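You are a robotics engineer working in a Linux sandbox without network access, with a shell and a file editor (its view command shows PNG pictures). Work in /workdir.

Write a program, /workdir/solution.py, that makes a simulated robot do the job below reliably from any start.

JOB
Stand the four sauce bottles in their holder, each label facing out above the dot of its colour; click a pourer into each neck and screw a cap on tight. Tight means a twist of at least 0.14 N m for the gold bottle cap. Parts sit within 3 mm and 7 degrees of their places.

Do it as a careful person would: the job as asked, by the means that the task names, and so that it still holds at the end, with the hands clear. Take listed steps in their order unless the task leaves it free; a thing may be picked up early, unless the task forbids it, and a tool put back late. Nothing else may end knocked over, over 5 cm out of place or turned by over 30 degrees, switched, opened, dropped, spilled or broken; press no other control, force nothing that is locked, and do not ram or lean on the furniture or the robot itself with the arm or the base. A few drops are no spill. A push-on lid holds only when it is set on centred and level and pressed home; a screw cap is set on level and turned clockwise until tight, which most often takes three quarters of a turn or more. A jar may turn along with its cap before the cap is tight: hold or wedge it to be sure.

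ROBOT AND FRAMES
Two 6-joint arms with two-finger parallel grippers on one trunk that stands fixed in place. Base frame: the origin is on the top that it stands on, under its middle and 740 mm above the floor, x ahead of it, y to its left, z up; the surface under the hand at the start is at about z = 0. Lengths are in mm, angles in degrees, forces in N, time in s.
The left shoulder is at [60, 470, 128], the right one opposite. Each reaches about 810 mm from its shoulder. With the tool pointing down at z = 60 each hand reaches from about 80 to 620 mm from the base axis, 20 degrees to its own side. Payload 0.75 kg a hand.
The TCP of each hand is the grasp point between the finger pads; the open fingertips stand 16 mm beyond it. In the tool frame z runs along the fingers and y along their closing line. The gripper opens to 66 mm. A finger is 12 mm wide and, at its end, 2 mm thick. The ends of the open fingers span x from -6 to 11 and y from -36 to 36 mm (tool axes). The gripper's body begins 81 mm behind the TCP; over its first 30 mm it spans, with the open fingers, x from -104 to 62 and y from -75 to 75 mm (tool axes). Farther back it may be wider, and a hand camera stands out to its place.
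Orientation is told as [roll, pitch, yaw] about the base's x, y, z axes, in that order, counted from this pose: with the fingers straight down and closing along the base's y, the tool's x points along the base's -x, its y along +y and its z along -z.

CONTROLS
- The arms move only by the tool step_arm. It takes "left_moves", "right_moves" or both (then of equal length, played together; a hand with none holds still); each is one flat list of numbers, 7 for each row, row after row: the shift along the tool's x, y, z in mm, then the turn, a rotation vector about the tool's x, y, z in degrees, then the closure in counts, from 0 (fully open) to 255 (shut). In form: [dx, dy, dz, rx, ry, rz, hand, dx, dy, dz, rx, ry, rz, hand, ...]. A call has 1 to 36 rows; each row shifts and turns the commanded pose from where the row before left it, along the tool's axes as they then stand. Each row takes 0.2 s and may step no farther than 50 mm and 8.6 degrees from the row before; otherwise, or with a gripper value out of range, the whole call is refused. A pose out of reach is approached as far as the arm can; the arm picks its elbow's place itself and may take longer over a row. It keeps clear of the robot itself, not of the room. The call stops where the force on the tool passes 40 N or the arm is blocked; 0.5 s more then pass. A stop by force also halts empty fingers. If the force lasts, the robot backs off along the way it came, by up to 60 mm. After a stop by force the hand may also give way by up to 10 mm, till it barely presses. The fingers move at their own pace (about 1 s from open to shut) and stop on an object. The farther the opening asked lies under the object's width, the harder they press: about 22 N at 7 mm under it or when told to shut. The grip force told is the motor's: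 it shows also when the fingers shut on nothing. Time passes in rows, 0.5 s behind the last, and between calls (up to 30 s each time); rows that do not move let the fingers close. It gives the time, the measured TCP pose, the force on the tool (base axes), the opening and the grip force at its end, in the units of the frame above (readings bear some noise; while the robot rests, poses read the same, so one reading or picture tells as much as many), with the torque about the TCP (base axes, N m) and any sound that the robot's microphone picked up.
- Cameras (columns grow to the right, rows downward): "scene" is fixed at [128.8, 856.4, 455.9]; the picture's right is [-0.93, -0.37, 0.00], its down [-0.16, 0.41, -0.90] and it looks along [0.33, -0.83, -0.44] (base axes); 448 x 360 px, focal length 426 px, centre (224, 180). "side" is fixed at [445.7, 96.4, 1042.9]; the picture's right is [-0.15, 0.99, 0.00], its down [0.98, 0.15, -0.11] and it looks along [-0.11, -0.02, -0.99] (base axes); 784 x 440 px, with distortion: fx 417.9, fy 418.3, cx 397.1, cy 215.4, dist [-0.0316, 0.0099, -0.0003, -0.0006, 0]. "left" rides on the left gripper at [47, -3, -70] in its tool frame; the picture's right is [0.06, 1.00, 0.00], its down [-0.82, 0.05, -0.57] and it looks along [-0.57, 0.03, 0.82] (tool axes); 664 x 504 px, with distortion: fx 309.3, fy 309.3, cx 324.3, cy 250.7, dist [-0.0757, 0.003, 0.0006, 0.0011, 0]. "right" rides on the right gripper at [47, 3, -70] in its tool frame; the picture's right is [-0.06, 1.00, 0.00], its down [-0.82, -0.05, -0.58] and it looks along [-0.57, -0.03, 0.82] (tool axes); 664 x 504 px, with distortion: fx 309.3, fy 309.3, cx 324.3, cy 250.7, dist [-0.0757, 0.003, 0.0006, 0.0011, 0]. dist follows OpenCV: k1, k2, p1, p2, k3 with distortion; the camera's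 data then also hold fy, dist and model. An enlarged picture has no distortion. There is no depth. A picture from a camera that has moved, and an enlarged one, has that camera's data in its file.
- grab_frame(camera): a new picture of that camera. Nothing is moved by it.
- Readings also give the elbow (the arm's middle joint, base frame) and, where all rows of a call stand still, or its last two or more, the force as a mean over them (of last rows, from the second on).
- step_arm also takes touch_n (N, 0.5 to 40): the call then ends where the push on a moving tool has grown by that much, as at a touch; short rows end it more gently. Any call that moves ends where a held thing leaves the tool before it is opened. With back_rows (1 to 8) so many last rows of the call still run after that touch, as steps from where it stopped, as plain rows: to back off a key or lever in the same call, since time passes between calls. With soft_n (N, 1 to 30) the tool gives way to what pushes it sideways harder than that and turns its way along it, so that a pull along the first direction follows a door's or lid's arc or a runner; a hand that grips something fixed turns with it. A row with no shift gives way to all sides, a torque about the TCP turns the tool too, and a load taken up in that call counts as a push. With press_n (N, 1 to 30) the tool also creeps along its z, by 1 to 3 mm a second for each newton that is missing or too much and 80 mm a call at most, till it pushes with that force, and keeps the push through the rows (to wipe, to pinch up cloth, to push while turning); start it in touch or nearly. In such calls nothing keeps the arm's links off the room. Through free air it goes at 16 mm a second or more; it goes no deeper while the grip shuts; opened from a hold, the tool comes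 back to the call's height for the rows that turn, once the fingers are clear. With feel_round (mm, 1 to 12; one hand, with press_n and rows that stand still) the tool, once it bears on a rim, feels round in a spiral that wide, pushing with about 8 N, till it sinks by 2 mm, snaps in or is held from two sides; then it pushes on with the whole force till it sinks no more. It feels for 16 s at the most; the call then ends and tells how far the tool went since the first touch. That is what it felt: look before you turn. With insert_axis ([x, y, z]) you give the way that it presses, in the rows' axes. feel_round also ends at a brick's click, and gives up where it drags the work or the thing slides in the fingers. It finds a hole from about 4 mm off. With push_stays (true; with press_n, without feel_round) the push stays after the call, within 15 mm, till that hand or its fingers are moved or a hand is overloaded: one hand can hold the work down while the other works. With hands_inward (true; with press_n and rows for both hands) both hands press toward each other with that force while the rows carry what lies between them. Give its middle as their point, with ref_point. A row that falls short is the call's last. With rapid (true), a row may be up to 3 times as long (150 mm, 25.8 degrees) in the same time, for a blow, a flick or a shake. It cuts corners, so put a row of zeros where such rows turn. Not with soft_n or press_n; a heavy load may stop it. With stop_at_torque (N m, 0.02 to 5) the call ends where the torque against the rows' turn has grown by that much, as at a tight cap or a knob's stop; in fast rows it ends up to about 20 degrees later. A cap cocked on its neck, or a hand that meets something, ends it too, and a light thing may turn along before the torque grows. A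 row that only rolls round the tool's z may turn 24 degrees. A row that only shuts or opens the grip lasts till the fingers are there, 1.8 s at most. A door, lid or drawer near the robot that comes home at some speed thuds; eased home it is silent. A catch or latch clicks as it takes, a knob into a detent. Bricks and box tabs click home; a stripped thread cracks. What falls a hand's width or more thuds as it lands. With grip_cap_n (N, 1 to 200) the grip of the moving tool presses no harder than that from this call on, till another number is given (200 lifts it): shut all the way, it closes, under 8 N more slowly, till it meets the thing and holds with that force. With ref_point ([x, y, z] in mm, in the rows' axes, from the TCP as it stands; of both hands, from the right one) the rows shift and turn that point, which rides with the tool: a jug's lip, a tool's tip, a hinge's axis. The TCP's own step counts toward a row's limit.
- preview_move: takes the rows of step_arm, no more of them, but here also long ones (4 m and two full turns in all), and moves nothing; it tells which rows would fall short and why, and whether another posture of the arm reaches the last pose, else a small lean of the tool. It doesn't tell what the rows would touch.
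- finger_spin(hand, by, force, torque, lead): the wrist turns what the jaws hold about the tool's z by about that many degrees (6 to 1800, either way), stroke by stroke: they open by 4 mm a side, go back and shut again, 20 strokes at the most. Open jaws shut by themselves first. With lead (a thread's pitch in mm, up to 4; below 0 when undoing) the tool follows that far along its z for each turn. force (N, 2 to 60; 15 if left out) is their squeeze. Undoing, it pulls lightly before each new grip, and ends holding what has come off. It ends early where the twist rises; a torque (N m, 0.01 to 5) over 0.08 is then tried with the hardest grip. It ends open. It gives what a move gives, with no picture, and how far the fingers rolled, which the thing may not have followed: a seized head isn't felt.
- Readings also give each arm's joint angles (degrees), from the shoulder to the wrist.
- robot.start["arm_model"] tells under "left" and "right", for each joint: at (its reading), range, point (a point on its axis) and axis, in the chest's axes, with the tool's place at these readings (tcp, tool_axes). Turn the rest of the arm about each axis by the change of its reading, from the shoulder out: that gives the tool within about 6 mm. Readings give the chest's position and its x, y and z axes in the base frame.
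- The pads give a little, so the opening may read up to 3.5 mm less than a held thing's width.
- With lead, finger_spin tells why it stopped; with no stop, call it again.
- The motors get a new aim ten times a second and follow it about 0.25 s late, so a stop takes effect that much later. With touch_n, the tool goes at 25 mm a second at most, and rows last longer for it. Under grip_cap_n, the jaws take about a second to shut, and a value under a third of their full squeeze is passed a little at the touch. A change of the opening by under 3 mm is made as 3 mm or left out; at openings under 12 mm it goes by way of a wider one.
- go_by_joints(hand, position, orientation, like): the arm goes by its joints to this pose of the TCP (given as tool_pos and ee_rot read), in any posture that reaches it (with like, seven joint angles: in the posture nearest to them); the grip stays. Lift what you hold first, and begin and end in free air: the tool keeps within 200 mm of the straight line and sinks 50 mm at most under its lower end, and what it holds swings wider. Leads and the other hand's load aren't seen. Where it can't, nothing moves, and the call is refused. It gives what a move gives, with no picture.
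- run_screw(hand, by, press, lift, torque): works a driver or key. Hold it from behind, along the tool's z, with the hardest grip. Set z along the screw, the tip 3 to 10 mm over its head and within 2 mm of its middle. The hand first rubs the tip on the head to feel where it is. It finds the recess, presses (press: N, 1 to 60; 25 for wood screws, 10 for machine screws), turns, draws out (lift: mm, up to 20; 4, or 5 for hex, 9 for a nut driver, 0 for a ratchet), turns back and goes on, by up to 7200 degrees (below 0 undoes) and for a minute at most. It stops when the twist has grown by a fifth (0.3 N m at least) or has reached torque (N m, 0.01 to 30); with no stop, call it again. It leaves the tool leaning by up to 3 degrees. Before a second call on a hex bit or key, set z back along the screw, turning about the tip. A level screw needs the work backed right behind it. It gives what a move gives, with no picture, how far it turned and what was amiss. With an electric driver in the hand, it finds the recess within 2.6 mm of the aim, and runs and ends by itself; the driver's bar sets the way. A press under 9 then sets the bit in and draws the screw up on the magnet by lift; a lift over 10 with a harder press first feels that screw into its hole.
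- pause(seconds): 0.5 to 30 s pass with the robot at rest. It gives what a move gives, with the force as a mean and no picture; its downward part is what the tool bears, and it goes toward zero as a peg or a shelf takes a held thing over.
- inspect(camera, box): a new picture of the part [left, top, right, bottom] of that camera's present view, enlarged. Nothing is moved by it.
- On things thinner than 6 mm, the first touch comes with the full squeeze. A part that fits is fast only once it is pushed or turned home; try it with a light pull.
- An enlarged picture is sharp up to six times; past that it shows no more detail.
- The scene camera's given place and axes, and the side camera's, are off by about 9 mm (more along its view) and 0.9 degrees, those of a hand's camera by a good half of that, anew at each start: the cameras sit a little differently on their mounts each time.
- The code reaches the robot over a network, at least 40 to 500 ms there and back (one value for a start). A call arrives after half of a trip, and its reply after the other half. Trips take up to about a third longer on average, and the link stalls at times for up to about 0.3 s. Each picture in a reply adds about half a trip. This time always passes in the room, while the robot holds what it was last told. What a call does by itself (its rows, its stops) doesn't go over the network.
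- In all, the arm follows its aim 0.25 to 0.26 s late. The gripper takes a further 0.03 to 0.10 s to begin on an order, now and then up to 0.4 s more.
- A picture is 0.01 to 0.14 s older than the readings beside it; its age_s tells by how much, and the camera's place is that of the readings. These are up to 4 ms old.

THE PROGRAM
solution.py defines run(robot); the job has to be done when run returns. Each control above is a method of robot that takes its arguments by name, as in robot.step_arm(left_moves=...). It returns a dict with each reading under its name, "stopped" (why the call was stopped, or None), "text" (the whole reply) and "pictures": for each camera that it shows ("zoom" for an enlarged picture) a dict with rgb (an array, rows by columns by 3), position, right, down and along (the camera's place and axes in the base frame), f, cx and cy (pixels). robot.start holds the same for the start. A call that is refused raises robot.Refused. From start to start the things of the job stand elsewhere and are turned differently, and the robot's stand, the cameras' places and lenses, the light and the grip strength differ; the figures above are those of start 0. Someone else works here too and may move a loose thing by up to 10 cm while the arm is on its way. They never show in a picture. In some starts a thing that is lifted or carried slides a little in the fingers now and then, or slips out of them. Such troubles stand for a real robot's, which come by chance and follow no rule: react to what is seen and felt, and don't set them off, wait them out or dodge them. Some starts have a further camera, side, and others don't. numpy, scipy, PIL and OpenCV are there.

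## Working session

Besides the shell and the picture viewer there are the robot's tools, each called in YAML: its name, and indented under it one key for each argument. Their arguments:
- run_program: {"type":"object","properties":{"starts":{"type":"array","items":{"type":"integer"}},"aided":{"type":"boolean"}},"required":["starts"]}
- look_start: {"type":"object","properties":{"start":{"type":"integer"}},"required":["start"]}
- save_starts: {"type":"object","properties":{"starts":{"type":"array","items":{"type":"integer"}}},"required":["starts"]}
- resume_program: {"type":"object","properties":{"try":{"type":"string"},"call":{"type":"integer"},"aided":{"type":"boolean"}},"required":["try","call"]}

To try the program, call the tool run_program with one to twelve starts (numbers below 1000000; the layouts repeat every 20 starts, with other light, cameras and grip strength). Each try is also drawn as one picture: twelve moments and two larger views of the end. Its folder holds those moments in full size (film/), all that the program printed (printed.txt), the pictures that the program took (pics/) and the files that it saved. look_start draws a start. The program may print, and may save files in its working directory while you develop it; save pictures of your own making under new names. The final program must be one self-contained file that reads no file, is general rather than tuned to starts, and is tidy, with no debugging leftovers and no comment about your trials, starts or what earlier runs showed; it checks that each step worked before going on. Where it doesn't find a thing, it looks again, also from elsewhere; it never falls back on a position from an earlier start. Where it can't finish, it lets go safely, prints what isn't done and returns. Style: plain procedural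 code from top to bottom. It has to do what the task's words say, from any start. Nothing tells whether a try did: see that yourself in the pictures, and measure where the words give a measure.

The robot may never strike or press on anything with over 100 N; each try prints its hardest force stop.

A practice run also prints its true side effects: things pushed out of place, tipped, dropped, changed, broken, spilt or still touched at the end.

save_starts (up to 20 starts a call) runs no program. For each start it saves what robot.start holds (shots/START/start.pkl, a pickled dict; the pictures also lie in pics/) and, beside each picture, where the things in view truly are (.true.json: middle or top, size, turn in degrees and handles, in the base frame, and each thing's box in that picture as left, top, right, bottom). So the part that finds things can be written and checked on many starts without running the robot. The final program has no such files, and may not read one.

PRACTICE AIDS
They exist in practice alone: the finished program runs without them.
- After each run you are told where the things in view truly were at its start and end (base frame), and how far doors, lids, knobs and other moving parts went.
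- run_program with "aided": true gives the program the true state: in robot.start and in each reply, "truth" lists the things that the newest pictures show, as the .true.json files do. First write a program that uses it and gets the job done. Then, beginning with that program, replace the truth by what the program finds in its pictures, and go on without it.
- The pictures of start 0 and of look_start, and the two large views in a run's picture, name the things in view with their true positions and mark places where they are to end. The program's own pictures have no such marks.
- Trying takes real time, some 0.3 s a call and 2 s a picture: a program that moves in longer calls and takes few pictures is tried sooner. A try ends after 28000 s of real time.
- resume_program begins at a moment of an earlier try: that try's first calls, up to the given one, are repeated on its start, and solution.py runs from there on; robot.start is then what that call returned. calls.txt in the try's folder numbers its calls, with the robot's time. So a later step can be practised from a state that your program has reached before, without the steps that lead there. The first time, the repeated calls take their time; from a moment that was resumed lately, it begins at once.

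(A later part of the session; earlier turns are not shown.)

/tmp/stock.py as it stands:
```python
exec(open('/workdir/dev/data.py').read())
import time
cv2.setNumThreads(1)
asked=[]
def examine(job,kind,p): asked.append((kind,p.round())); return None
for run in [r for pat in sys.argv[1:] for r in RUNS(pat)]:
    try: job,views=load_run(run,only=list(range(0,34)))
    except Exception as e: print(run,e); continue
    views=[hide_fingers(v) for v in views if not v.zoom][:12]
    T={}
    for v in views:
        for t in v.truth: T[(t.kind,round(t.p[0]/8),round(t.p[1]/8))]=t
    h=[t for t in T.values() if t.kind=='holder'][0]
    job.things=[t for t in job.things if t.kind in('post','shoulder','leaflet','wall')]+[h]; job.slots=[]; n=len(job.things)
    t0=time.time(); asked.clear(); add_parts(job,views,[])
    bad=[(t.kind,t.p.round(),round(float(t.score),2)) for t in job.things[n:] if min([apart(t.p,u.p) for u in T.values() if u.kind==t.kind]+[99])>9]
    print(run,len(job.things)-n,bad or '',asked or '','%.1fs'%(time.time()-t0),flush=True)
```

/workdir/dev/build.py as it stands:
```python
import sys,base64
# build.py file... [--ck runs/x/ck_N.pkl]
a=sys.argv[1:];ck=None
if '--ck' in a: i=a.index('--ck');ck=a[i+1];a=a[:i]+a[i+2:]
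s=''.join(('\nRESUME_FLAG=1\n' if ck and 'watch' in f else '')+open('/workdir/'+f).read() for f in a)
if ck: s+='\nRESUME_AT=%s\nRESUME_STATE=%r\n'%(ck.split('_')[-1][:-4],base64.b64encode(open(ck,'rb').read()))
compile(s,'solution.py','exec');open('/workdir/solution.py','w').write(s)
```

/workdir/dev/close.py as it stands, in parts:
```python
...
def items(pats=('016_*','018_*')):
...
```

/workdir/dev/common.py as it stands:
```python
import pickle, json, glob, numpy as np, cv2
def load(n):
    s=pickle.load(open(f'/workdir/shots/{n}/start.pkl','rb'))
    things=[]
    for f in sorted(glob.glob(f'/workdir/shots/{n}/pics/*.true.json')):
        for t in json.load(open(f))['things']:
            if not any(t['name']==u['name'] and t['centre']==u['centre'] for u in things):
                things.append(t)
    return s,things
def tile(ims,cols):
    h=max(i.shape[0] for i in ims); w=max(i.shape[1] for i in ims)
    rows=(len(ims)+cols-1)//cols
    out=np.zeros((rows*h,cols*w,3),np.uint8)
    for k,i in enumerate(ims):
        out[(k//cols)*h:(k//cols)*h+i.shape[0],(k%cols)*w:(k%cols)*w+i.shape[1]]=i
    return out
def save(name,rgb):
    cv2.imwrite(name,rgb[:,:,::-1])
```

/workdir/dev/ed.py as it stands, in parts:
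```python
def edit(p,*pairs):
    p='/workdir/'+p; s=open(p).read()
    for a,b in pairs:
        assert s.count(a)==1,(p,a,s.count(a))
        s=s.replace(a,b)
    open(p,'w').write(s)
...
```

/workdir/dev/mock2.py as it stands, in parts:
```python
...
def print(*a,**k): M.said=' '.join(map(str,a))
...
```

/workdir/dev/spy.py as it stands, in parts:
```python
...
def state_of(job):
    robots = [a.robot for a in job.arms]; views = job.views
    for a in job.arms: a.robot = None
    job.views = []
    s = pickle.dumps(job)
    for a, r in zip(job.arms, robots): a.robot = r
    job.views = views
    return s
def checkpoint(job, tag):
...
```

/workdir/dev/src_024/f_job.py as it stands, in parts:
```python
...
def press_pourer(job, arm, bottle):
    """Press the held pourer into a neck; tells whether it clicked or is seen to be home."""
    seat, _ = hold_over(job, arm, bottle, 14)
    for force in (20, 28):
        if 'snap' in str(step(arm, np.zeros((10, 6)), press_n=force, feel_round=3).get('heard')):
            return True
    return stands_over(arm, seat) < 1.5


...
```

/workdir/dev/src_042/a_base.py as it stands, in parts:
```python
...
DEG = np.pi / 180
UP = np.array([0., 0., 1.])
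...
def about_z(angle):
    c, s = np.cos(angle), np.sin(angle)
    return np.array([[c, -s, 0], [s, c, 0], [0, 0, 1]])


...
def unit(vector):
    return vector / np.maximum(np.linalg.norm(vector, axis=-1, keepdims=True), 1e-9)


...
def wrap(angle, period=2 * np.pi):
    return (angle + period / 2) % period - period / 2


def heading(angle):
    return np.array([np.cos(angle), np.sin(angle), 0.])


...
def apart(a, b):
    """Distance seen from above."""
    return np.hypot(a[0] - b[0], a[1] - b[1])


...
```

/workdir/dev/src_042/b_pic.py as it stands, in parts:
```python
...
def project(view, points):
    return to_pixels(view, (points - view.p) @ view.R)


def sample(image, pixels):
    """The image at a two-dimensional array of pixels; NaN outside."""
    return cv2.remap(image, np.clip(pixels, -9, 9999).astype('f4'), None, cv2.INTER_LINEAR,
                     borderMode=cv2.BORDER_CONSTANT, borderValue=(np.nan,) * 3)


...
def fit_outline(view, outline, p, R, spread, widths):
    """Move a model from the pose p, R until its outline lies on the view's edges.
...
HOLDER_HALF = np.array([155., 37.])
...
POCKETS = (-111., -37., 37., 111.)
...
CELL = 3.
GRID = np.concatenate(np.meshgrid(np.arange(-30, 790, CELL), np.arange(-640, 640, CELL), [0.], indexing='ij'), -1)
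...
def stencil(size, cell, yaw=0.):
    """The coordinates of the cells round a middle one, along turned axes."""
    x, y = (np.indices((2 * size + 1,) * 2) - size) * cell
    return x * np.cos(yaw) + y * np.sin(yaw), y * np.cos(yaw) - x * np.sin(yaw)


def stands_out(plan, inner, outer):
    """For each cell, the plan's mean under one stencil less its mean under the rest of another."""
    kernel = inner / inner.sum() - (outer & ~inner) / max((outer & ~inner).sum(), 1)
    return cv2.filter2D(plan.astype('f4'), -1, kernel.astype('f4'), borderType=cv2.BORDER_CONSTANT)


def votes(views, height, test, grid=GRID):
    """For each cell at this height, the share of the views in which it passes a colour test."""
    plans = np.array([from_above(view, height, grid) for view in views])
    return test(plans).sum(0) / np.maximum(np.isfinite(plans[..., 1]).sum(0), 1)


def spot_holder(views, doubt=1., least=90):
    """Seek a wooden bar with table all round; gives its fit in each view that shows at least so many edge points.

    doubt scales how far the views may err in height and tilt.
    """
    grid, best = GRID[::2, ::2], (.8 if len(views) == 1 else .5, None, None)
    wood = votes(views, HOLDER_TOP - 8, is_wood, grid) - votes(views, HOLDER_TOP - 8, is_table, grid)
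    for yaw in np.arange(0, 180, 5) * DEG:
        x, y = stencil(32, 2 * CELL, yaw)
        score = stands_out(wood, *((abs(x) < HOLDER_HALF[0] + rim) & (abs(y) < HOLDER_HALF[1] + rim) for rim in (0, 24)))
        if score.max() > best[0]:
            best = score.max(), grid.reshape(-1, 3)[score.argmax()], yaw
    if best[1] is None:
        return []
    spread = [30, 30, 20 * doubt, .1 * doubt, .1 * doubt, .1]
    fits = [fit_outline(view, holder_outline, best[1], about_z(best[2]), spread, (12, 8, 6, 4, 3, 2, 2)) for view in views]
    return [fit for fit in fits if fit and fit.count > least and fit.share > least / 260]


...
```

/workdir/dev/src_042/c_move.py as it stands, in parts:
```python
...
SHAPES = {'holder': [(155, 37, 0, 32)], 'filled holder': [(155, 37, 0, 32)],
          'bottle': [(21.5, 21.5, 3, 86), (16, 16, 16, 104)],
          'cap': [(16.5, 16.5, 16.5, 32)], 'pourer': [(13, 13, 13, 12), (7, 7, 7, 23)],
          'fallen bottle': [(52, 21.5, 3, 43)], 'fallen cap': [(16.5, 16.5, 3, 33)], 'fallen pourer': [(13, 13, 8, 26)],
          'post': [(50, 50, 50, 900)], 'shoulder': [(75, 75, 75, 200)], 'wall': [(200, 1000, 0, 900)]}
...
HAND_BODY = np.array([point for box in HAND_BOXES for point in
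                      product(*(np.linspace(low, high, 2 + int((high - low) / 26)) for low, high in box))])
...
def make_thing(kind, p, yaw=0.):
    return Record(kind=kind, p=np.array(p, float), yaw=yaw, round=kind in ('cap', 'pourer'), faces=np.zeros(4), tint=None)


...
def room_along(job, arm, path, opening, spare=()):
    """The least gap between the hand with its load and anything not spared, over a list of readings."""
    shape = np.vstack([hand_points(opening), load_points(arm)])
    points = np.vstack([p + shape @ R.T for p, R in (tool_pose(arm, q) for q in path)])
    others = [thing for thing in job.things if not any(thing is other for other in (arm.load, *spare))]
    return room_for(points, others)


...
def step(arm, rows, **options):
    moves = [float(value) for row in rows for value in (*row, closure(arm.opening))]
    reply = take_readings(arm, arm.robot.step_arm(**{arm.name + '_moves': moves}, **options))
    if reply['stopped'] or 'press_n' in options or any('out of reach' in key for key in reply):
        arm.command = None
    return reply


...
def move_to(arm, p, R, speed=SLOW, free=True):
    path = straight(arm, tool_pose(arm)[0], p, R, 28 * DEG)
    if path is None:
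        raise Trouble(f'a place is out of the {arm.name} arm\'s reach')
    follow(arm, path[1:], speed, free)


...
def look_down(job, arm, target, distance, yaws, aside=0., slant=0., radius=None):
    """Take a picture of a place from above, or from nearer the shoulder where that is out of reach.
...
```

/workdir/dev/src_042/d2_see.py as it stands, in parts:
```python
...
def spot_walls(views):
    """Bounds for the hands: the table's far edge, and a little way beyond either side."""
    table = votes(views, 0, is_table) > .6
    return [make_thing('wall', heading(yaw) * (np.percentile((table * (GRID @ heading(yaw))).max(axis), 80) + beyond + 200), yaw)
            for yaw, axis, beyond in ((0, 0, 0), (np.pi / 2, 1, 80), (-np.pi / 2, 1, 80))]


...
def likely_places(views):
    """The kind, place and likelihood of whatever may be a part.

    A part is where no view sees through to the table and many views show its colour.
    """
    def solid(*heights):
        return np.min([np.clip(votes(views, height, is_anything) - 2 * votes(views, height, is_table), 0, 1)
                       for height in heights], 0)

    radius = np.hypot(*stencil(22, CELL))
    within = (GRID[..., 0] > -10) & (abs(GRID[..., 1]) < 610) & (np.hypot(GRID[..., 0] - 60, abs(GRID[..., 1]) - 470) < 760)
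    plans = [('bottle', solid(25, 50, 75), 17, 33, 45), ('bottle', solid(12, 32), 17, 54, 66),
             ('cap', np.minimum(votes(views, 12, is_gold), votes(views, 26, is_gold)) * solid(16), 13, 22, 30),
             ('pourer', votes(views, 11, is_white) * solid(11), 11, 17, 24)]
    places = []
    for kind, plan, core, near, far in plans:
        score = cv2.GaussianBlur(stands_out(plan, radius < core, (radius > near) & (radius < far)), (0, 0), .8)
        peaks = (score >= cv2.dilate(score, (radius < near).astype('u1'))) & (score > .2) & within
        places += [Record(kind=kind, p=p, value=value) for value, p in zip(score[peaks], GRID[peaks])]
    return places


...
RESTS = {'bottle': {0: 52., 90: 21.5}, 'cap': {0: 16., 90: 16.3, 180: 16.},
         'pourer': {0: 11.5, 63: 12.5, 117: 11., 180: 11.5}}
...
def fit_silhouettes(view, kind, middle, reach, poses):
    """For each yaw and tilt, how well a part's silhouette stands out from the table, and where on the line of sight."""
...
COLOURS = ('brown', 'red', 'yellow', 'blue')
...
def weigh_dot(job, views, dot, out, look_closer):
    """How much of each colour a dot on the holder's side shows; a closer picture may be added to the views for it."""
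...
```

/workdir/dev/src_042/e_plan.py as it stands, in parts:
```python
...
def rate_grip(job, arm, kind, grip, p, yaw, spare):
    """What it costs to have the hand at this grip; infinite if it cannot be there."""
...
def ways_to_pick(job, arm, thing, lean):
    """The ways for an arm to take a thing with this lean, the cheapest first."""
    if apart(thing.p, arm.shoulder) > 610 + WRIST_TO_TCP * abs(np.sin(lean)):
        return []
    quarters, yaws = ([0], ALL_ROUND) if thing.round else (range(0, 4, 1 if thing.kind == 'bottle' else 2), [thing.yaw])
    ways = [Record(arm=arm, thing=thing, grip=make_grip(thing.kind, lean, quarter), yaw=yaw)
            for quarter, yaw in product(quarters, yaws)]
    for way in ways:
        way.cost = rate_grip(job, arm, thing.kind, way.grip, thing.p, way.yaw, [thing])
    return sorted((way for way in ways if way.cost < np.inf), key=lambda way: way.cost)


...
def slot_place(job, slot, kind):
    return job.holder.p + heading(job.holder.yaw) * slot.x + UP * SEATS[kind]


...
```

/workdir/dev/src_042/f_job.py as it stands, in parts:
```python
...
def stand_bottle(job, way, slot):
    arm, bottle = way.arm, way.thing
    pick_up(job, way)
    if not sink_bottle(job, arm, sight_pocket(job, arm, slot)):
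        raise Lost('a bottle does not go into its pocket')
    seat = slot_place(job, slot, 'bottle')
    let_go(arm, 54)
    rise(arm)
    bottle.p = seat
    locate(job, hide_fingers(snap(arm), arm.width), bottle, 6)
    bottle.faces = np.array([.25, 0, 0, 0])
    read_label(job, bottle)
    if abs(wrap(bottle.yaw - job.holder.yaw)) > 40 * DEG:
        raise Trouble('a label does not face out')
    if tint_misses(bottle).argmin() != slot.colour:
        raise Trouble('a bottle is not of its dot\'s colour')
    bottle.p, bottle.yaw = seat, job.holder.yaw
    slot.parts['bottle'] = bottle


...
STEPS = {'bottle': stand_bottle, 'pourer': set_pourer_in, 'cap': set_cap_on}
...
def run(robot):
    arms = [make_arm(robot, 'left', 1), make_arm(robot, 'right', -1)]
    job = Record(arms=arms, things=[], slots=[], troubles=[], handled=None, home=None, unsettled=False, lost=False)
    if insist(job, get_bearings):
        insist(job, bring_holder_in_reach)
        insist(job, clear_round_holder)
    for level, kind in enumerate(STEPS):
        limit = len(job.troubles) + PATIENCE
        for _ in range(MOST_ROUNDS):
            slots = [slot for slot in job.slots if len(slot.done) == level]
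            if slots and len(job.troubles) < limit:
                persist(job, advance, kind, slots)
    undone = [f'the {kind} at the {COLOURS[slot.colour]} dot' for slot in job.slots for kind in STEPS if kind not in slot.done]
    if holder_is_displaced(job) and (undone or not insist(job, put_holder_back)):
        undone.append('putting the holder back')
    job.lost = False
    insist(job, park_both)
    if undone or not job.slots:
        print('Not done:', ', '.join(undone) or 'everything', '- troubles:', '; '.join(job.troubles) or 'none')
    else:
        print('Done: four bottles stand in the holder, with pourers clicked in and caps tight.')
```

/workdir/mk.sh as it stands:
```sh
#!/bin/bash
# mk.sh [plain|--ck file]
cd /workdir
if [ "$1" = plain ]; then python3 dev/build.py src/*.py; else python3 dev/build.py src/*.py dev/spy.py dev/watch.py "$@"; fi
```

```bash
cd /workdir && for s in 280 281 295; do echo "--- $s"; grep -B9 -A7 "TROUBLE" runs/042_start$s/say.txt | cut -c1-150; done; echo; grep -B9 -A1 "TROUBLE a cap does not go" runs/038_start262/say.txt | cut -c1-150; grep -E "Not|\{|\(.*\[" /tmp/m1.txt | cut -c1-250; wc -l < /tmp/m1.txt
```

```text
--- 280
303   trim [-0.62  0.03  0.07] 0
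304   closed 31.00 27.20
305   step {'stop_at_torque': 0.25} roll -8 foot [165.91 159.44  98.78] tq -0.02 w 31.00 stopped in row 18 (left hand): the torque grew by the amount 
306   step {} roll -6 foot [165.71 159.35  98.78] tq 0.48 w 31.00 
307   let go at [165.81 159.34  98.78] [0.40 -0.20 0.50]
311   locate cap [165.59 158.98  98.14] 0.82 err [-1.3 -1.3 -1.9] tilt 0
311 == done [3 2 2 2] clock 656.80
311 PICK cap left [310.05 -58.88  -0.  ] lean 0 cost 4
314   locate cap [310.66 -59.22  -0.  ] 0.93 err [ 1.7 -0.5 -0. ] tilt 0
314 TROUBLE there is no room for the hand at a cap 0.98 [42 0.64]
314 == done [3 2 2 2] clock 663.10
316 PICK cap left [310.66 -59.22  -0.  ] lean 0 cost 6
319   locate cap [310.5  -58.75  -0.  ] 0.91 err [ 1.6  0.  -0. ] tilt 0
321   locate cap [310.19 -59.09  -0.96] 0.85 err [ 1.3 -0.3 -1. ] tilt 0
327   trim [-0.1  -0.43  1.08] 5
328   closed 31.40 26.80
332   in hand [ 1.03  0.01 28.84] lean 0.2 0.87 w 31.40 at [228.23 186.88 146.83] err [-1.7 -1.4 -1.2] tilt 0
--- 281
359 PICK cap left [224.63 -24.61   0.  ] lean 0 cost 4
363   locate cap [225.37 -26.51   0.  ] 0.92 err [ 1.4 -0.1  0. ] tilt 0
365   locate cap [225.09 -26.61  -0.8 ] 0.88 err [ 1.1 -0.2 -0.8] tilt 0
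366   trim [ 0.25 -0.04 -0.56] 0
367   closed 32.00 26.40
370   in hand [ 0.54  0.11 28.41] lean 0.2 0.69 w 32.00 at [359.09  52.89 149.23] err [ 0.1 -0.7 -0.8] tilt 1
370   locate pourer [373.55  35.77 104.  ] 0.95 err [-0.4  0.1 -1. ] tilt 0
373   in hand [-0.51  0.27 29.61] lean 0.2 0.83 w 32.00 at [373.99  37.07 117.35] err [-0.   0.4 -1.6] tilt 0
378   trim [-0.02 -1.99 -0.59] 5
379 TROUBLE a cap does not go over its pourer 0.83 [34 0.61]
379 == done [3 2 2 2] clock 810.90
379 SET DOWN [225. -25.   0.]
382   in hand [-0.67  0.31 29.28] lean 0.1 0.59 w 32.00 at [223.1  -24.54  34.4 ] err [ 1.1 -2.2 -0.6] tilt 2
384   let go at [224.68 -24.76  -0.53] [0.70 -3.00 4.60]
388 PICK cap left [224.68 -24.76   0.  ] lean 0 cost 4
390   locate cap [224.95 -23.93   0.  ] 0.91 err [ 1.  -0.6  0. ] tilt 0
392   locate cap [224.86 -23.75   0.02] 0.88 err [ 0.9 -0.4  0. ] tilt 0
--- 295
265 PICK pourer right [254.09   4.79   0.  ] lean 0 cost 3
269   locate pourer [253.96   6.5    0.  ] 1.00 err [-0.4 -0.8  0. ] tilt 0
271   locate pourer [254.02   5.96   2.12] 1.00 err [-0.3 -1.4  2.1] tilt 0
273   trim [ 0.49 -0.71  0.22] 1
274   closed 12.20 23.70
277   in hand [ 2.32  0.03 29.59] lean 0.2 0.91 w 12.20 at [368.88 -62.52 151.32] err [ 0.5 -0.9  1.3] tilt 0
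277   locate bottle [384.73 -43.49  10.05] 0.84 err [ 0.4 -0.8  0.1] tilt 0 dyaw 1
280   in hand [ 1.92 -0.07 30.33] lean 0.2 0.75 w 12.20 at [384.61 -42.8  116.87] err [ 0.3 -1.1 -0.1] tilt 0
285   trim [2.35 2.18 3.93] 5
285 TROUBLE a pourer cannot be centred over its bottle 0.75 [38 0.72]
285 == done [2 2 1 1] clock 583.60
286 SET DOWN [255.   5.   0.]
289   in hand [ 2.24 -0.08 29.8 ] lean 0.1 0.93 w 12.20 at [253.49   6.04  31.84] err [-0.9 -1.3  1.8] tilt 0
291   let go at [253.95   6.38   1.35] [2.00 6.00 14.00]
294 PICK pourer right [253.95   6.38   0.  ] lean 0 cost 3
296   locate pourer [251.92   6.89   0.  ] 1.00 err [-0.4 -0.5  0. ] tilt 0
298   locate pourer [251.63   6.94   3.08] 1.00 err [-0.7 -0.4  3.1] tilt 0

454 PICK cap left [240.82 -24.3    0.  ] lean 0 cost 4
458   locate cap [240.72 -23.1    0.  ] 0.91 err [2.2 1.4 0. ] tilt 0
460   locate cap [240.66 -23.62  -1.36] 0.79 err [ 2.2  0.9 -1.4] tilt 0
461   trim [ 0.57 -0.24 -1.66] 0
462   closed 31.70 32.70
465   in hand [ 2.06 -0.02 28.99] lean 0.6 0.79 w 31.70 at [208.34 172.33 151.87] err [-0.2 -1.2  1.9] tilt 1
465   locate pourer [218.42 153.9  105.21] 1.00 err [-0.1  0.4  0.2] tilt 0
468   in hand [ 0.22  0.06 31.07] lean 0.1 0.88 w 31.70 at [218.52 155.79 118.77] err [ 0.   1.3 -0.2] tilt 1
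473   trim [-0.55  0.66 -0.56] 5
474 TROUBLE a cap does not go over its pourer 0.88 [43 0.77]
474 == done [3 2 2 2] clock 969.20
27
```

```bash
cd /workdir && cat /tmp/c2.py | head -20; python3 /tmp/c2.py 042_start281 371 379 left | cut -c1-200; echo;  python3 /tmp/c2.py 042_start295 278 285 right | cut -c1-200; echo; python3 /tmp/c2.py 038_start262 466 474 left | cut -c1-200
```

```text
exec(open('/workdir/dev/data.py').read())
run,a,b,name=sys.argv[1],int(sys.argv[2]),int(sys.argv[3]),sys.argv[4]
d=f'/workdir/runs/{run}/'; job=pickle.load(open(d+'ck_end.pkl','rb')); C=pickle.load(open(d+'calls.pkl','rb'))
arm=[x for x in job.arms if x.name==name][0]; print('errors',arm.joint_errors/DEG)
for n,f,kw,r,st in C:
    if a<=n<=b and name+'_tool_pos' in r and (name+'_moves' in kw or kw.get('hand')==name):
        take_readings(arm,r); cmd,lag=st[name]
        print(n,f[:4],len(kw.get(name+'_moves',[]))//7,'p',tool_pose(arm)[0].round(1),'q',(arm.q/DEG).round(2)[:5],'cmd-q',None if cmd is None else ((cmd-arm.q)/DEG).round(2)[:5],'xl',(lag[:,1:3]/DEG).round(2).ravel(),[k for k in r if 'reach' in k], r['stopped'] or '')
errors [ 0.2  -0.03 -0.29 -0.22 -1.8   3.17]
371 step 7 p [371.6  37.1 169.3] q [-54.31  38.64  43.04   0.01  99.81] cmd-q [ 0.16  0.69 -2.75 -0.15  1.42] xl [ 0.   -0.04 -0.03 -0.07] [] 
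372 step 6 p [374.2  36.7 147. ] q [-54.24  38.88  46.91   0.37  96.1 ] cmd-q [ 0.09 -2.74  0.07  0.04 -0.25] xl [ 0.   -0.04 -0.03 -0.07] [] 
374 step 4 p [373.8  36.4 147. ] q [-54.22  38.61  47.39   0.17  95.64] cmd-q [ 0.07 -2.47 -0.41 -0.33  0.01] xl [ 0.   -0.04 -0.03 -0.03] [] 
375 step 4 p [373.1  34.4 147.7] q [-54.24  38.61  47.25  -0.27  95.42] cmd-q [ 0.09 -2.47 -0.27 -0.02 -0.18] xl [ 0.   -0.04 -0.03 -0.03] [] 
376 step 4 p [374.5  37.8 146.8] q [-54.09  38.23  48.09   0.25  95.19] cmd-q [-0.05 -2.1  -1.11  0.14  0.58] xl [ 0.   -0.04 -0.03 -0.03] [] 
377 step 4 p [374.4  33.8 150.4] q [-54.12  38.4   47.11  -0.39  95.17] cmd-q [-0.03 -2.27 -0.13 -0.1  -0.54] xl [ 0.   -0.04 -0.03 -0.03] [] 
378 step 4 p [373.8  37.6 149.2] q [-54.1   38.29  47.54   0.06  95.75] cmd-q [-0.05 -2.15 -0.56  0.05  0.15] xl [ 0.   -0.04 -0.03 -0.03] [] 
379 step 7 p [376.2  35.5 143.8] q [-54.16  38.63  47.97   0.41  94.53] cmd-q [-0.23  0.03  0.83  0.06 -0.6 ] xl [ 0.   -0.04 -0.03 -0.03] [] 

errors [ 0.68  0.24  0.59 -1.12 -3.05  1.09]
278 step 7 p [382.1 -44.6 177.4] q [ 52.12  39.44  39.63   1.09 102.99] cmd-q [-0.2   0.1  -1.37 -0.14  0.61] xl [-0.01 -0.02  0.04  0.11] [] 
279 step 5 p [383.2 -43.8 147.2] q [51.99 39.11 46.04  1.33 97.35] cmd-q [-0.07 -3.13  0.73  0.02 -0.6 ] xl [-0.01 -0.02  0.04  0.11] [] 
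281 step 4 p [382.3 -46.4 146.7] q [51.95 38.82 46.67  1.18 97.49] cmd-q [-0.04 -2.84  0.1  -0.18  0.16] xl [-0.01 -0.02  0.04  0.39] [] 
282 step 4 p [382.8 -46.1 149.2] q [51.98 38.62 46.54  1.05 97.44] cmd-q [-0.06 -2.63 -1.17 -0.04  0.2 ] xl [-0.01 -0.02  0.04  0.39] [] 
283 step 4 p [384.9 -42.9 150.8] q [51.94 38.5  46.46  1.24 96.41] cmd-q [-0.02 -2.52 -1.09  0.19  0.26] xl [-0.01 -0.02  0.04  0.39] [] 
284 step 4 p [384.4 -43.5 152.5] q [51.95 38.54 46.05  1.21 96.99] cmd-q [-0.03 -2.56 -0.68  0.22  0.39] xl [-0.01 -0.02  0.04  0.39] [] 
285 step 4 p [381.1 -46.6 145.5] q [51.95 38.29 47.84  1.43 96.65] cmd-q [-0.03 -2.31 -0.88  0.    0.73] xl [-0.01 -0.02  0.04  0.39] [] 

errors [ 1.61  0.58 -0.11 -2.8   3.19  1.39]
466 step 6 p [218.1 156.  171.1] q [-65.27  -0.06 100.83   2.73  75.72] cmd-q [ 0.11 -0.13 -0.76 -0.16 -0.24] xl [ 0.13 -0.16  0.06 -0.13] [] 
467 step 6 p [218.5 156.1 149.8] q [-65.21   0.65 104.14   2.75  71.37] cmd-q [ 0.04  0.04 -0.07  0.22 -0.11] xl [ 0.13 -0.09 -0.01 -0.13] [] 
469 step 4 p [218.3 155.2 149.1] q [-65.23   0.72 104.2    2.59  71.09] cmd-q [ 0.06 -0.02 -0.13 -0.28 -0.26] xl [ 0.13 -0.09 -0.01 -0.13] [] 
470 step 4 p [218.3 155.2 148.9] q [-65.23   0.73 104.22   2.59  71.05] cmd-q [ 0.06 -0.03 -0.16 -0.28 -0.44] xl [ 0.13 -0.09 -0.01 -0.13] [] 
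471 step 4 p [218.1 154.2 148. ] q [-65.18   0.85 104.25   2.32  70.79] cmd-q [ 0.01 -0.15 -0.19 -0.02 -0.39] xl [ 0.13 -0.09 -0.01 -0.13] [] 
472 step 4 p [218.5 155.5 150.6] q [-65.19   0.88 103.71   2.62  71.83] cmd-q [ 0.02 -0.18 -0.93  0.04  0.19] xl [ 0.13 -0.09 -0.01 -0.13] [] 
473 step 4 p [219.1 153.7 151.8] q [-65.16   0.92 103.41   2.48  71.71] cmd-q [-0.01 -0.23 -0.64 -0.21 -0.31] xl [ 0.13 -0.09 -0.01 -0.13] [] 
474 step 5 p [219.5 151.1 144.4] q [-65.37   1.2  104.55   2.63  69.42] cmd-q [-0.13  0.4   0.57  0.35 -0.09] xl [ 0.13 -0.09 -0.01 -0.13] [] 
```

```bash
cd /workdir && ./mk.sh plain && python3 - <<'E'
import ast,re,collections
s=open('solution.py').read(); t=ast.parse(s)
defs=[]
for n in t.body:
    if isinstance(n,(ast.FunctionDef,ast.ClassDef)): defs.append(n.name)
    elif isinstance(n,ast.Assign): defs+=[x.id for tg in n.targets for x in ast.walk(tg) if isinstance(x,ast.Name)]
    elif isinstance(n,(ast.Import,ast.ImportFrom)): defs+=[(a.asname or a.name) for a in n.names]
used=collections.Counter(x.id for x in ast.walk(t) if isinstance(x,ast.Name) and isinstance(x.ctx,ast.Load))
print('unused',[d for d in defs if not used[d]], 'dups',[d for d,c in collections.Counter(defs).items() if c>1])
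for f in ast.walk(t):
    if isinstance(f,ast.FunctionDef):
        loads={x.id for x in ast.walk(f) if isinstance(x,ast.Name) and isinstance(x.ctx,ast.Load)}
        st={x.id for x in ast.walk(f) if isinstance(x,ast.Name) and isinstance(x.ctx,ast.Store)}|{a.arg for a in f.args.args}
        u=st-loads-{'_'}
        if u: print(f.name,u)
attrs=collections.Counter((x.attr,type(x.ctx).__name__) for x in ast.walk(t) if isinstance(x,ast.Attribute))
print('attrs only stored',[a for (a,c) in attrs if c=='Store' and (a,'Load') not in attrs])
L=s.split('\n'); print(len(L),'lines; >130:',[(i+1,len(l)) for i,l in enumerate(L) if len(l)>130], '>120:',sum(len(l)>120 for l in L))
print([l.strip() for l in L if re.search(r'open\(|print\(|truth|pickle|TODO|debug',l)])
E
grep -n "^ *#" solution.py | grep -v -- "-----" | cut -c1-150
```

```text
unused [] dups []
finger_outline {'eye'}
pourer_outline {'eye'}
attrs only stored []
2098 lines; >130: [(426, 131), (782, 133), (1086, 137), (1122, 133), (1444, 133)] >120: 31
["print('Not done:', ', '.join(undone) or 'everything', '- troubles:', '; '.join(job.troubles) or 'none')", "print('Done: four bottles stand in the holder, with pourers clicked in and caps tight.')"]
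442:# Each kind is a stack of upright boxes: half length, half width, corner radius, top.
503:# How far each joint's command stays ahead of its reading after a move down or up its range,
504:# and how that grows with each metre that the wrist is out from the shoulder.
887:# How well an outline has to match to prove a part, and to follow one that is known to be there.
1033:# What shows of each part, as round or square sections about its middle: half width, power, bottom, top.
1036:# The tilts in degrees at which each part can rest, with the height of its middle.
1122:# For each colour: the sauce's red and blue tint against the table, and the way its dot's red, green and blue differ from the wood's.
1230:# For each kind: the fingertips' height above its foot, its place along the tool's x, the openings that tell it is held,
1231:# the opening to come down with, and how far above the grip the first and the last look are taken.
1241:# The height of each part's foot when it is in its place.
1761:# How far a cap goes down in a turn, and about how many turns it takes.
1985:# How many troubles are borne, and how many things are moved at most, for each kind of part.
```

```bash
cd /workdir && grep -n '.\{121,\}' src/*.py
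```

```text
src/b_pic.py:166:    corners = np.array([[x - half_x, -half_y, 0], [x + half_x, -half_y, 0], [x + half_x, half_y, 0], [x - half_x, half_y, 0]])
src/b_pic.py:239:        score = stands_out(wood, *((abs(x) < HOLDER_HALF[0] + rim) & (abs(y) < HOLDER_HALF[1] + rim) for rim in (0, 24)))
src/b_pic.py:245:    fits = [fit_outline(view, holder_outline, best[1], about_z(best[2]), spread, (12, 8, 6, 4, 3, 2, 2)) for view in views]
src/b_pic.py:283:            result.append(((project(fit.view, at + fit.points[::3] @ (axes @ flip).T) - fit.pixels[::3]) * fit.normal[::3]).sum(1))
src/c_move.py:20:    return Record(kind=kind, p=np.array(p, float), yaw=yaw, round=kind in ('cap', 'pourer'), faces=np.zeros(4), tint=None)
src/c_move.py:26:    return np.vstack([HAND_BODY, np.column_stack([3 + across * np.minimum(5 + .28 * rise, 26), side * width, 16 - rise])])
src/c_move.py:107:    cost = np.maximum(np.linalg.norm(fine[:, :3], axis=1) / speed, np.linalg.norm(fine[:, 3:], axis=1) / min(8, speed / 2))
src/c_move.py:344:    views = [look_down(job, arm, np.array([x, y * arm.side, 0.]), 400, [np.pi + aside * arm.side], aside * arm.side, .35 * (x > 500))
src/d2_see.py:20:    return [make_thing('wall', heading(yaw) * (np.percentile((table * (GRID @ heading(yaw))).max(axis), 80) + beyond + 200), yaw)
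src/d2_see.py:50:    within = (GRID[..., 0] > -10) & (abs(GRID[..., 1]) < 610) & (np.hypot(GRID[..., 0] - 60, abs(GRID[..., 1]) - 470) < 760)
src/d2_see.py:107:    strip = 16.3 * (np.cos(angles) * UP + np.sin(angles) * heading(yaw + np.pi / 2)) + np.outer(range(6, 12), heading(yaw))
src/d2_see.py:117:    poses = [(yaw * DEG, tilt) for tilt in RESTS[kind] for yaw in range(0, 360 if tilt % 180 else 90, max(step, 23 * (tilt % 180 == 0)))]
src/d2_see.py:153:# For each colour: the sauce's red and blue tint against the table, and the way its dot's red, green and blue differ from the wood's.
src/d2_see.py:186:        weights = np.array([weigh_dot(job, views, holder.p + heading(yaw) * x + out * HOLDER_HALF[1] + UP * 16, out, look_closer)
src/d2_see.py:199:    return [(bottle.p + out * 21.5 + UP * 53, out) for out in (heading(bottle.yaw + k * np.pi / 2) for k in (-1, 0, 1, 2))]
src/d2_see.py:207:            face = sample(view.rgb, project(view, middle - UP * down[..., None] + np.cross(UP, out) * across[..., None]))
src/d2_see.py:208:            fine, coarse = (cv2.GaussianBlur(face[:, 32:69, 1].mean(1), (1, 0), 0, sigmaY=size).ravel() for size in (1.5, 4))
src/d2_see.py:215:    points = p + np.array([across * side + UP * height for side, height in product(range(-14, 15, 2), range(20, 72, 2))])
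src/e_plan.py:53:    room = min(room_along(job, arm, [*ways[0], *approach], hold.opening, spare), room_along(job, arm, ways[1], 66, spare), floor,
src/e_plan.py:103:            way.cost += rate_grip(job, way.arm, 'bottle', way.grip, slot_place(job, slot, 'bottle'), job.holder.yaw, [thing]) / 3
src/e_plan.py:178:    return [make_thing('holder', holder.p + shift * share, holder.yaw + turned * share) for share in (.2, .4, .6, .8, 1)]
src/e_plan.py:219:        cost = sum(rate_grip(job, arm, holder.kind, grip, at.p, at.yaw, spare) for at, spare in ((holder, [holder]), (goal, moving)))
src/e_plan.py:222:            ways.append(Record(arm=arm, thing=holder, grip=grip, yaw=holder.yaw, cost=cost + abs(lean) * 20 + abs(along) / 15))
src/f_job.py:33:        scores, places = fit_silhouettes(view, thing.upright, thing.p + UP * thing.height, reach, [(thing.yaw, thing.tilt)])
src/f_job.py:215:    """Set the first of these things that can be fetched down where one of its takers can grip it from straight above."""
src/f_job.py:250:        move_to(arm, p + 7 * unit((start - p) * [1, 1, 0]), about_z(np.clip(-turned / 4, -4 * DEG, 4 * DEG)) @ R, free=False)
src/f_job.py:284:    return job.home is not None and (apart(job.holder.p, job.home.p) > 42 or abs(wrap(job.holder.yaw - job.home.yaw)) > 26 * DEG)
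src/f_job.py:390:    return any('snap' in str(step(arm, np.zeros((10, 6)), press_n=force, feel_round=3).get('heard')) for force in (20, 28))
src/f_job.py:407:    """Let go of a pourer in its neck and see that it is home; one that has not clicked is taken anew and pressed again."""
src/f_job.py:605:    job.things = [make_thing('post', (0, 0, 0))] + [make_thing('shoulder', arm.shoulder * [1, 1, 0]) for arm in job.arms]
src/f_job.py:630:    undone = [f'the {kind} at the {COLOURS[slot.colour]} dot' for slot in job.slots for kind in STEPS if kind not in slot.done]
```

```bash
cd /workdir && python3 - <<'E'
exec(open('/workdir/dev/ed.py').read())
edit('src/b_pic.py',
("""    corners = np.array([[x - half_x, -half_y, 0], [x + half_x, -half_y, 0], [x + half_x, half_y, 0], [x - half_x, half_y, 0]])
""","""    corners = np.array([[x + sx * half_x, sy * half_y, 0] for sx, sy in ((-1, -1), (1, -1), (1, 1), (-1, 1))])
"""),
("""        score = stands_out(wood, *((abs(x) < HOLDER_HALF[0] + rim) & (abs(y) < HOLDER_HALF[1] + rim) for rim in (0, 24)))
""","""        inner, outer = ((abs(x) < HOLDER_HALF[0] + rim) & (abs(y) < HOLDER_HALF[1] + rim) for rim in (0, 24))
        score = stands_out(wood, inner, outer)
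"""),
("""    spread = [30, 30, 20 * doubt, .1 * doubt, .1 * doubt, .1]
    fits = [fit_outline(view, holder_outline, best[1], about_z(best[2]), spread, (12, 8, 6, 4, 3, 2, 2)) for view in views]
""","""    spread, widths = [30, 30, 20 * doubt, .1 * doubt, .1 * doubt, .1], (12, 8, 6, 4, 3, 2, 2)
    fits = [fit_outline(view, holder_outline, best[1], about_z(best[2]), spread, widths) for view in views]
"""),
("""            result.append(((project(fit.view, at + fit.points[::3] @ (axes @ flip).T) - fit.pixels[::3]) * fit.normal[::3]).sum(1))
""","""            pixels = project(fit.view, at + fit.points[::3] @ (axes @ flip).T)
            result.append(((pixels - fit.pixels[::3]) * fit.normal[::3]).sum(1))
"""))
edit('src/c_move.py',
("""    return Record(kind=kind, p=np.array(p, float), yaw=yaw, round=kind in ('cap', 'pourer'), faces=np.zeros(4), tint=None)
""","""    return Record(kind=kind, p=np.array(p, float), yaw=yaw, round=kind in ('cap', 'pourer'),
                  faces=np.zeros(4), tint=None)
"""),
("""    return np.vstack([HAND_BODY, np.column_stack([3 + across * np.minimum(5 + .28 * rise, 26), side * width, 16 - rise])])
""","""    fingers = np.column_stack([3 + across * np.minimum(5 + .28 * rise, 26), side * width, 16 - rise])
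    return np.vstack([HAND_BODY, fingers])
"""),
("""    cost = np.maximum(np.linalg.norm(fine[:, :3], axis=1) / speed, np.linalg.norm(fine[:, 3:], axis=1) / min(8, speed / 2))
    cost = np.r_[0, np.cumsum(cost + 1e-6)]
""","""    shifts, turns = np.linalg.norm(fine[:, :3], axis=1), np.linalg.norm(fine[:, 3:], axis=1)
    cost = np.r_[0, np.cumsum(np.maximum(shifts / speed, turns / min(8, speed / 2)) + 1e-6)]
"""),
("""    views = [look_down(job, arm, np.array([x, y * arm.side, 0.]), 400, [np.pi + aside * arm.side], aside * arm.side, .35 * (x > 500))
             for arm in job.arms for x, y in places]
""","""    views = []
    for arm, (x, y) in product(job.arms, places):
        target, mirrored = np.array([x, y * arm.side, 0.]), aside * arm.side
        views.append(look_down(job, arm, target, 400, [np.pi + mirrored], mirrored, .35 * (x > 500)))
"""))
edit('src/d2_see.py',
("""    table = votes(views, 0, is_table) > .6
    return [make_thing('wall', heading(yaw) * (np.percentile((table * (GRID @ heading(yaw))).max(axis), 80) + beyond + 200), yaw)
            for yaw, axis, beyond in ((0, 0, 0), (np.pi / 2, 1, 80), (-np.pi / 2, 1, 80))]
""","""    table, walls = votes(views, 0, is_table) > .6, []
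    for yaw, axis, beyond in ((0, 0, 0), (np.pi / 2, 1, 80), (-np.pi / 2, 1, 80)):
        edge = np.percentile((table * (GRID @ heading(yaw))).max(axis), 80)
        walls.append(make_thing('wall', heading(yaw) * (edge + beyond + SHAPES['wall'][0][0]), yaw))
    return walls
"""),
("""    radius = np.hypot(*stencil(22, CELL))
    within = (GRID[..., 0] > -10) & (abs(GRID[..., 1]) < 610) & (np.hypot(GRID[..., 0] - 60, abs(GRID[..., 1]) - 470) < 760)
""","""    radius, x, y = np.hypot(*stencil(22, CELL)), GRID[..., 0], abs(GRID[..., 1])
    within = (x > -10) & (y < 610) & (np.hypot(x - 60, y - 470) < 760)
"""),
("""    strip = 16.3 * (np.cos(angles) * UP + np.sin(angles) * heading(yaw + np.pi / 2)) + np.outer(range(6, 12), heading(yaw))
""","""    arc = 16.3 * (np.cos(angles) * UP + np.sin(angles) * heading(yaw + np.pi / 2))
    strip = arc + np.outer(range(6, 12), heading(yaw))
"""),
("""    poses = [(yaw * DEG, tilt) for tilt in RESTS[kind] for yaw in range(0, 360 if tilt % 180 else 90, max(step, 23 * (tilt % 180 == 0)))]
""","""    poses = [(yaw * DEG, tilt) for tilt in RESTS[kind]
             for yaw in (range(0, 360, step) if tilt % 180 else range(0, 90, max(step, 23)))]
"""),
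("""# For each colour: the sauce's red and blue tint against the table, and the way its dot's red, green and blue differ from the wood's.
""","""# For each colour: the sauce's red and blue tint against the table,
# and the way its dot's red, green and blue differ from the wood's.
"""),
("""        weights = np.array([weigh_dot(job, views, holder.p + heading(yaw) * x + out * HOLDER_HALF[1] + UP * 16, out, look_closer)
                            for x in POCKETS])
""","""        dots = [holder.p + heading(yaw) * x + out * HOLDER_HALF[1] + UP * 16 for x in POCKETS]
        weights = np.array([weigh_dot(job, views, dot, out, look_closer) for dot in dots])
"""),
("""    return [(bottle.p + out * 21.5 + UP * 53, out) for out in (heading(bottle.yaw + k * np.pi / 2) for k in (-1, 0, 1, 2))]
""","""    outs = [heading(bottle.yaw + k * np.pi / 2) for k in (-1, 0, 1, 2)]
    return [(bottle.p + out * 21.5 + UP * 53, out) for out in outs]
"""),
("""            face = sample(view.rgb, project(view, middle - UP * down[..., None] + np.cross(UP, out) * across[..., None]))
            fine, coarse = (cv2.GaussianBlur(face[:, 32:69, 1].mean(1), (1, 0), 0, sigmaY=size).ravel() for size in (1.5, 4))
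""","""            face = middle - UP * down[..., None] + np.cross(UP, out) * across[..., None]
            rows = sample(view.rgb, project(view, face))[:, 32:69, 1].mean(1)
            fine, coarse = (cv2.GaussianBlur(rows, (1, 0), 0, sigmaY=size).ravel() for size in (1.5, 4))
"""),
("""    points = p + np.array([across * side + UP * height for side, height in product(range(-14, 15, 2), range(20, 72, 2))])
""","""    points = p + np.array([across * side + UP * height for side in range(-14, 15, 2) for height in range(20, 72, 2)])
"""))
edit('src/e_plan.py',
("""    room = min(room_along(job, arm, [*ways[0], *approach], hold.opening, spare), room_along(job, arm, ways[1], 66, spare), floor,
""","""    room = min(room_along(job, arm, [*ways[0], *approach], hold.opening, spare),
               room_along(job, arm, ways[1], 66, spare), floor,
"""),
("""        for way in ways:
            way.cost += rate_grip(job, way.arm, 'bottle', way.grip, slot_place(job, slot, 'bottle'), job.holder.yaw, [thing]) / 3
""","""        seat = slot_place(job, slot, 'bottle')
        for way in ways:
            way.cost += rate_grip(job, way.arm, 'bottle', way.grip, seat, job.holder.yaw, [thing]) / 3
"""),
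("""    return [make_thing('holder', holder.p + shift * share, holder.yaw + turned * share) for share in (.2, .4, .6, .8, 1)]
""","""    return [make_thing('holder', holder.p + shift * share, holder.yaw + turned * share)
            for share in (.2, .4, .6, .8, 1)]
"""),
("""        cost = sum(rate_grip(job, arm, holder.kind, grip, at.p, at.yaw, spare) for at, spare in ((holder, [holder]), (goal, moving)))
""","""        cost = (rate_grip(job, arm, holder.kind, grip, holder.p, holder.yaw, [holder])
                + rate_grip(job, arm, holder.kind, grip, goal.p, goal.yaw, moving) + abs(lean) * 20 + abs(along) / 15)
"""),
("""cost=cost + abs(lean) * 20 + abs(along) / 15))""","""cost=cost))"""))
edit('src/f_job.py',
("""        scores, places = fit_silhouettes(view, thing.upright, thing.p + UP * thing.height, reach, [(thing.yaw, thing.tilt)])
""","""        middle = thing.p + UP * thing.height
        scores, places = fit_silhouettes(view, thing.upright, middle, reach, [(thing.yaw, thing.tilt)])
"""),
('''"""Set the first of these things that can be fetched down where one of its takers can grip it from straight above."""''',
 '''"""Move the first of these things that can be fetched to where one of its takers can grip it from above."""'''),
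("""        move_to(arm, p + 7 * unit((start - p) * [1, 1, 0]), about_z(np.clip(-turned / 4, -4 * DEG, 4 * DEG)) @ R, free=False)
""","""        back = about_z(np.clip(-turned / 4, -4 * DEG, 4 * DEG))
        move_to(arm, p + 7 * unit((start - p) * [1, 1, 0]), back @ R, free=False)
"""),
("""    return job.home is not None and (apart(job.holder.p, job.home.p) > 42 or abs(wrap(job.holder.yaw - job.home.yaw)) > 26 * DEG)
""","""    holder, home = job.holder, job.home
    return home is not None and (apart(holder.p, home.p) > 42 or abs(wrap(holder.yaw - home.yaw)) > 26 * DEG)
"""),
("""    return any('snap' in str(step(arm, np.zeros((10, 6)), press_n=force, feel_round=3).get('heard')) for force in (20, 28))
""","""    for force in (20, 28):
        if 'snap' in str(step(arm, np.zeros((10, 6)), press_n=force, feel_round=3).get('heard')):
            return True
    return False
"""),
('''"""Let go of a pourer in its neck and see that it is home; one that has not clicked is taken anew and pressed again."""''',
 '''"""Let go of a pourer in its neck and see that it is home; one that has not clicked is pressed again."""'''),
("""    job.things = [make_thing('post', (0, 0, 0))] + [make_thing('shoulder', arm.shoulder * [1, 1, 0]) for arm in job.arms]
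""","""    job.things = [make_thing('shoulder', arm.shoulder * [1, 1, 0]) for arm in job.arms]
    job.things.append(make_thing('post', (0, 0, 0)))
"""),
("""    undone = [f'the {kind} at the {COLOURS[slot.colour]} dot' for slot in job.slots for kind in STEPS if kind not in slot.done]
""","""    undone = [f'the {kind} at the {COLOURS[slot.colour]} dot'
              for slot in job.slots for kind in STEPS if kind not in slot.done]
"""),
("""    job = Record(arms=arms, things=[], slots=[], troubles=[], handled=None, home=None, unsettled=False, lost=False)
""","""    job = Record(arms=arms, things=[], slots=[], troubles=[], holder=None, home=None, handled=None,
                 unsettled=False, lost=False)
"""))
E
grep -c '.\{121,\}' src/*.py; cat /tmp/m1.txt | wc -l; grep -E "Not|\{|\(.*\[" /tmp/m1.txt | cut -c1-250; pkill -f mock2; sed -n 1,60p dev/mock2.py | cut -c1-160
```

```text
src/a_base.py:0
src/b_pic.py:0
src/c_move.py:0
src/d1_fit.py:0
src/d2_see.py:0
src/e_plan.py:0
src/f_job.py:0
29
"""Runs the job's logic on made-up layouts, with ideal arms and ideal seeing."""
exec(open('/workdir/dev/data.py').read())
from common import load
import time,traceback,collections
cv2.setNumThreads(1)
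LAY=pickle.load(open('/tmp/layouts.pkl','rb'))
POOL=collections.defaultdict(list)
for T in LAY:
    for k,name,p,yaw in T: POOL[name].append((k,p,yaw))
def rim(t):
    hx,hy=SHAPES[t.kind][0][:2]; a=np.linspace(-1,1,21)
    if t.round: return t.p+5*UP+hx*np.array([heading(x*np.pi) for x in a])
    return t.p+np.array([[x*hx,y*hy,5] for x in a for y in(-1,1)]+[[x*hx,y*hy,5] for y in a for x in(-1,1)])@about_z(t.yaw).T
def layout(seed):
    rng=np.random.default_rng(seed)
    things=[make_thing('post',(0,0,0)),make_thing('shoulder',(60,470,0)),make_thing('shoulder',(60,-470,0))]
    k,p,yaw=POOL['bottling leaflet'][rng.integers(18)]; things.append(make_thing(k,p+np.r_[rng.normal(0,15),rng.normal(0,40),0],yaw))
    things+=[make_thing('wall',(things[-1].p[0]+440,0,0)),make_thing('wall',(0,900,0),np.pi/2),make_thing('wall',(0,-900,0),-np.pi/2)]
    for name in ['oak bottle holder']+[n+' sauce bottle' for n in ('chocolate','raspberry','lemon','blueberry')]+['white pourer']*4+['gold bottle cap']*4:
        while 1:
            k,p,yaw=POOL[name][rng.integers(len(POOL[name]))]
            t=make_thing(k,p*[1,1,0]+np.r_[rng.normal(0,35,2),0],rng.uniform(-np.pi,np.pi) if k!='holder' or rng.random()<.5 else yaw+rng.normal(0,.05)); t.name
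            if t.p[0]>80 and apart(t.p,(0,0))<720 and min(apart(t.p,(60,470)),apart(t.p,(60,-470)))<665 and all(gap_to(o,rim(t)).min()>{'leaflet':10,'post':15 i
        things.append(t)
    return things
M=Record()
def step(arm,rows,**k):
    p,R=tool_pose(arm)
    for r in rows: p=p+R@np.array(r[:3],float); R=R@turn(np.array(r[3:6])*DEG)
    q=inverse(arm,p,R); q[5]=arm.q[5]+sum(r[5] for r in rows)*DEG; arm.q=q
    arm.width=arm.opening or 42
    return {'stopped':None,'heard':'snap'}
def follow(arm,path,speed=0,free=True):
    job=M.job; path=subdivide([arm.q]+list(path),3*DEG)
    if speed in (0,FAST) and len(path)>8:
        keep=job.things
        job.things=[t for t in keep if not(t is job.handled)and not (on_holder(job,t) and job.handled is job.holder)]
        r=room_along(job,arm,path,arm.opening or 30)
        job.things=keep
        if r<M.room[0]: M.room=(round(r),[f.name for f in traceback.extract_stack()[-5:-1]])
    arm.q=path[-1]
def find_command(arm): pass
def trim(*a): return np.zeros(3)
def snap(arm):
    p,R=tool_pose(arm); return Record(arm=arm,q=arm.q,p=p+R@arm.mount[0],R=R@arm.mount[1])
def snap_enlarged(arm,*a): return snap(arm)
def hide_fingers(v,*a): return v
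def locate(job,view,thing,*a): pass
def locate_neighbours(*a): pass
def holds(arm): return True
def measure_load(*a): return True
def seek_part(view,kind,p,*a): return Record(p=p,score=1)
def shows(*a): return True
def sauce_tint(view,p): return SAUCE_TINTS['crlb'.index(min((t for t in M.job.things if t.kind=='bottle'),key=lambda t:apart(t.p,p)).name[0])]
def weigh_faces(job,view,b):
    for k,(mid,out) in enumerate(bottle_faces(b)):
        if sharpness(job,view.p,mid,out,b)>.2: b.faces[k]+=.6 if k==0 else -.6
def twist(arm): arm.q[5]=152*DEG; return M.slot.turns>2
def screw_tight(job,arm,slot):
    slot.turns=3; leave_cap(job,arm,slot,1)
```

```bash
cd /workdir && tail -4 /tmp/m1.txt | cut -c1-150; ls -l --time-style=full-iso /tmp/m1.txt; (timeout 250 python3 dev/mock2.py 'range(260,262)' | cut -c1-150) & timeout 250 python3 /tmp/stock.py '042_start28[01]'; wait; head -2 /tmp/m1.txt | cut -c1-150
```

```text
285 Done H(29,-3) b p c c c   70s
286 Done H(27,12) b p p p c   88s
287 Done H(21,18) b b c c c c   88s
288 Done H(21,6) b b c c c c   96s
-rw-r--r-- 1 agent agent 929 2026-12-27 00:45:43.351160440 +0000 /tmp/m1.txt
042_start280 12   10.3s
042_start281 12   11.5s
260 Done b b p p c c   78s
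261 Done H(25,12) b b p p p p c   80s
260 Done b b p p c c   39s
261 Done H(25,12) b b p p p p c   50s
```

```bash
cd /workdir && ./mk.sh plain && rm -rf dev/src_043 && cp -r src dev/src_043 && cp solution.py dev/plain_043.py && md5sum solution.py
```

```text
9909444175a7884663d6925c6e6b6689  solution.py
```

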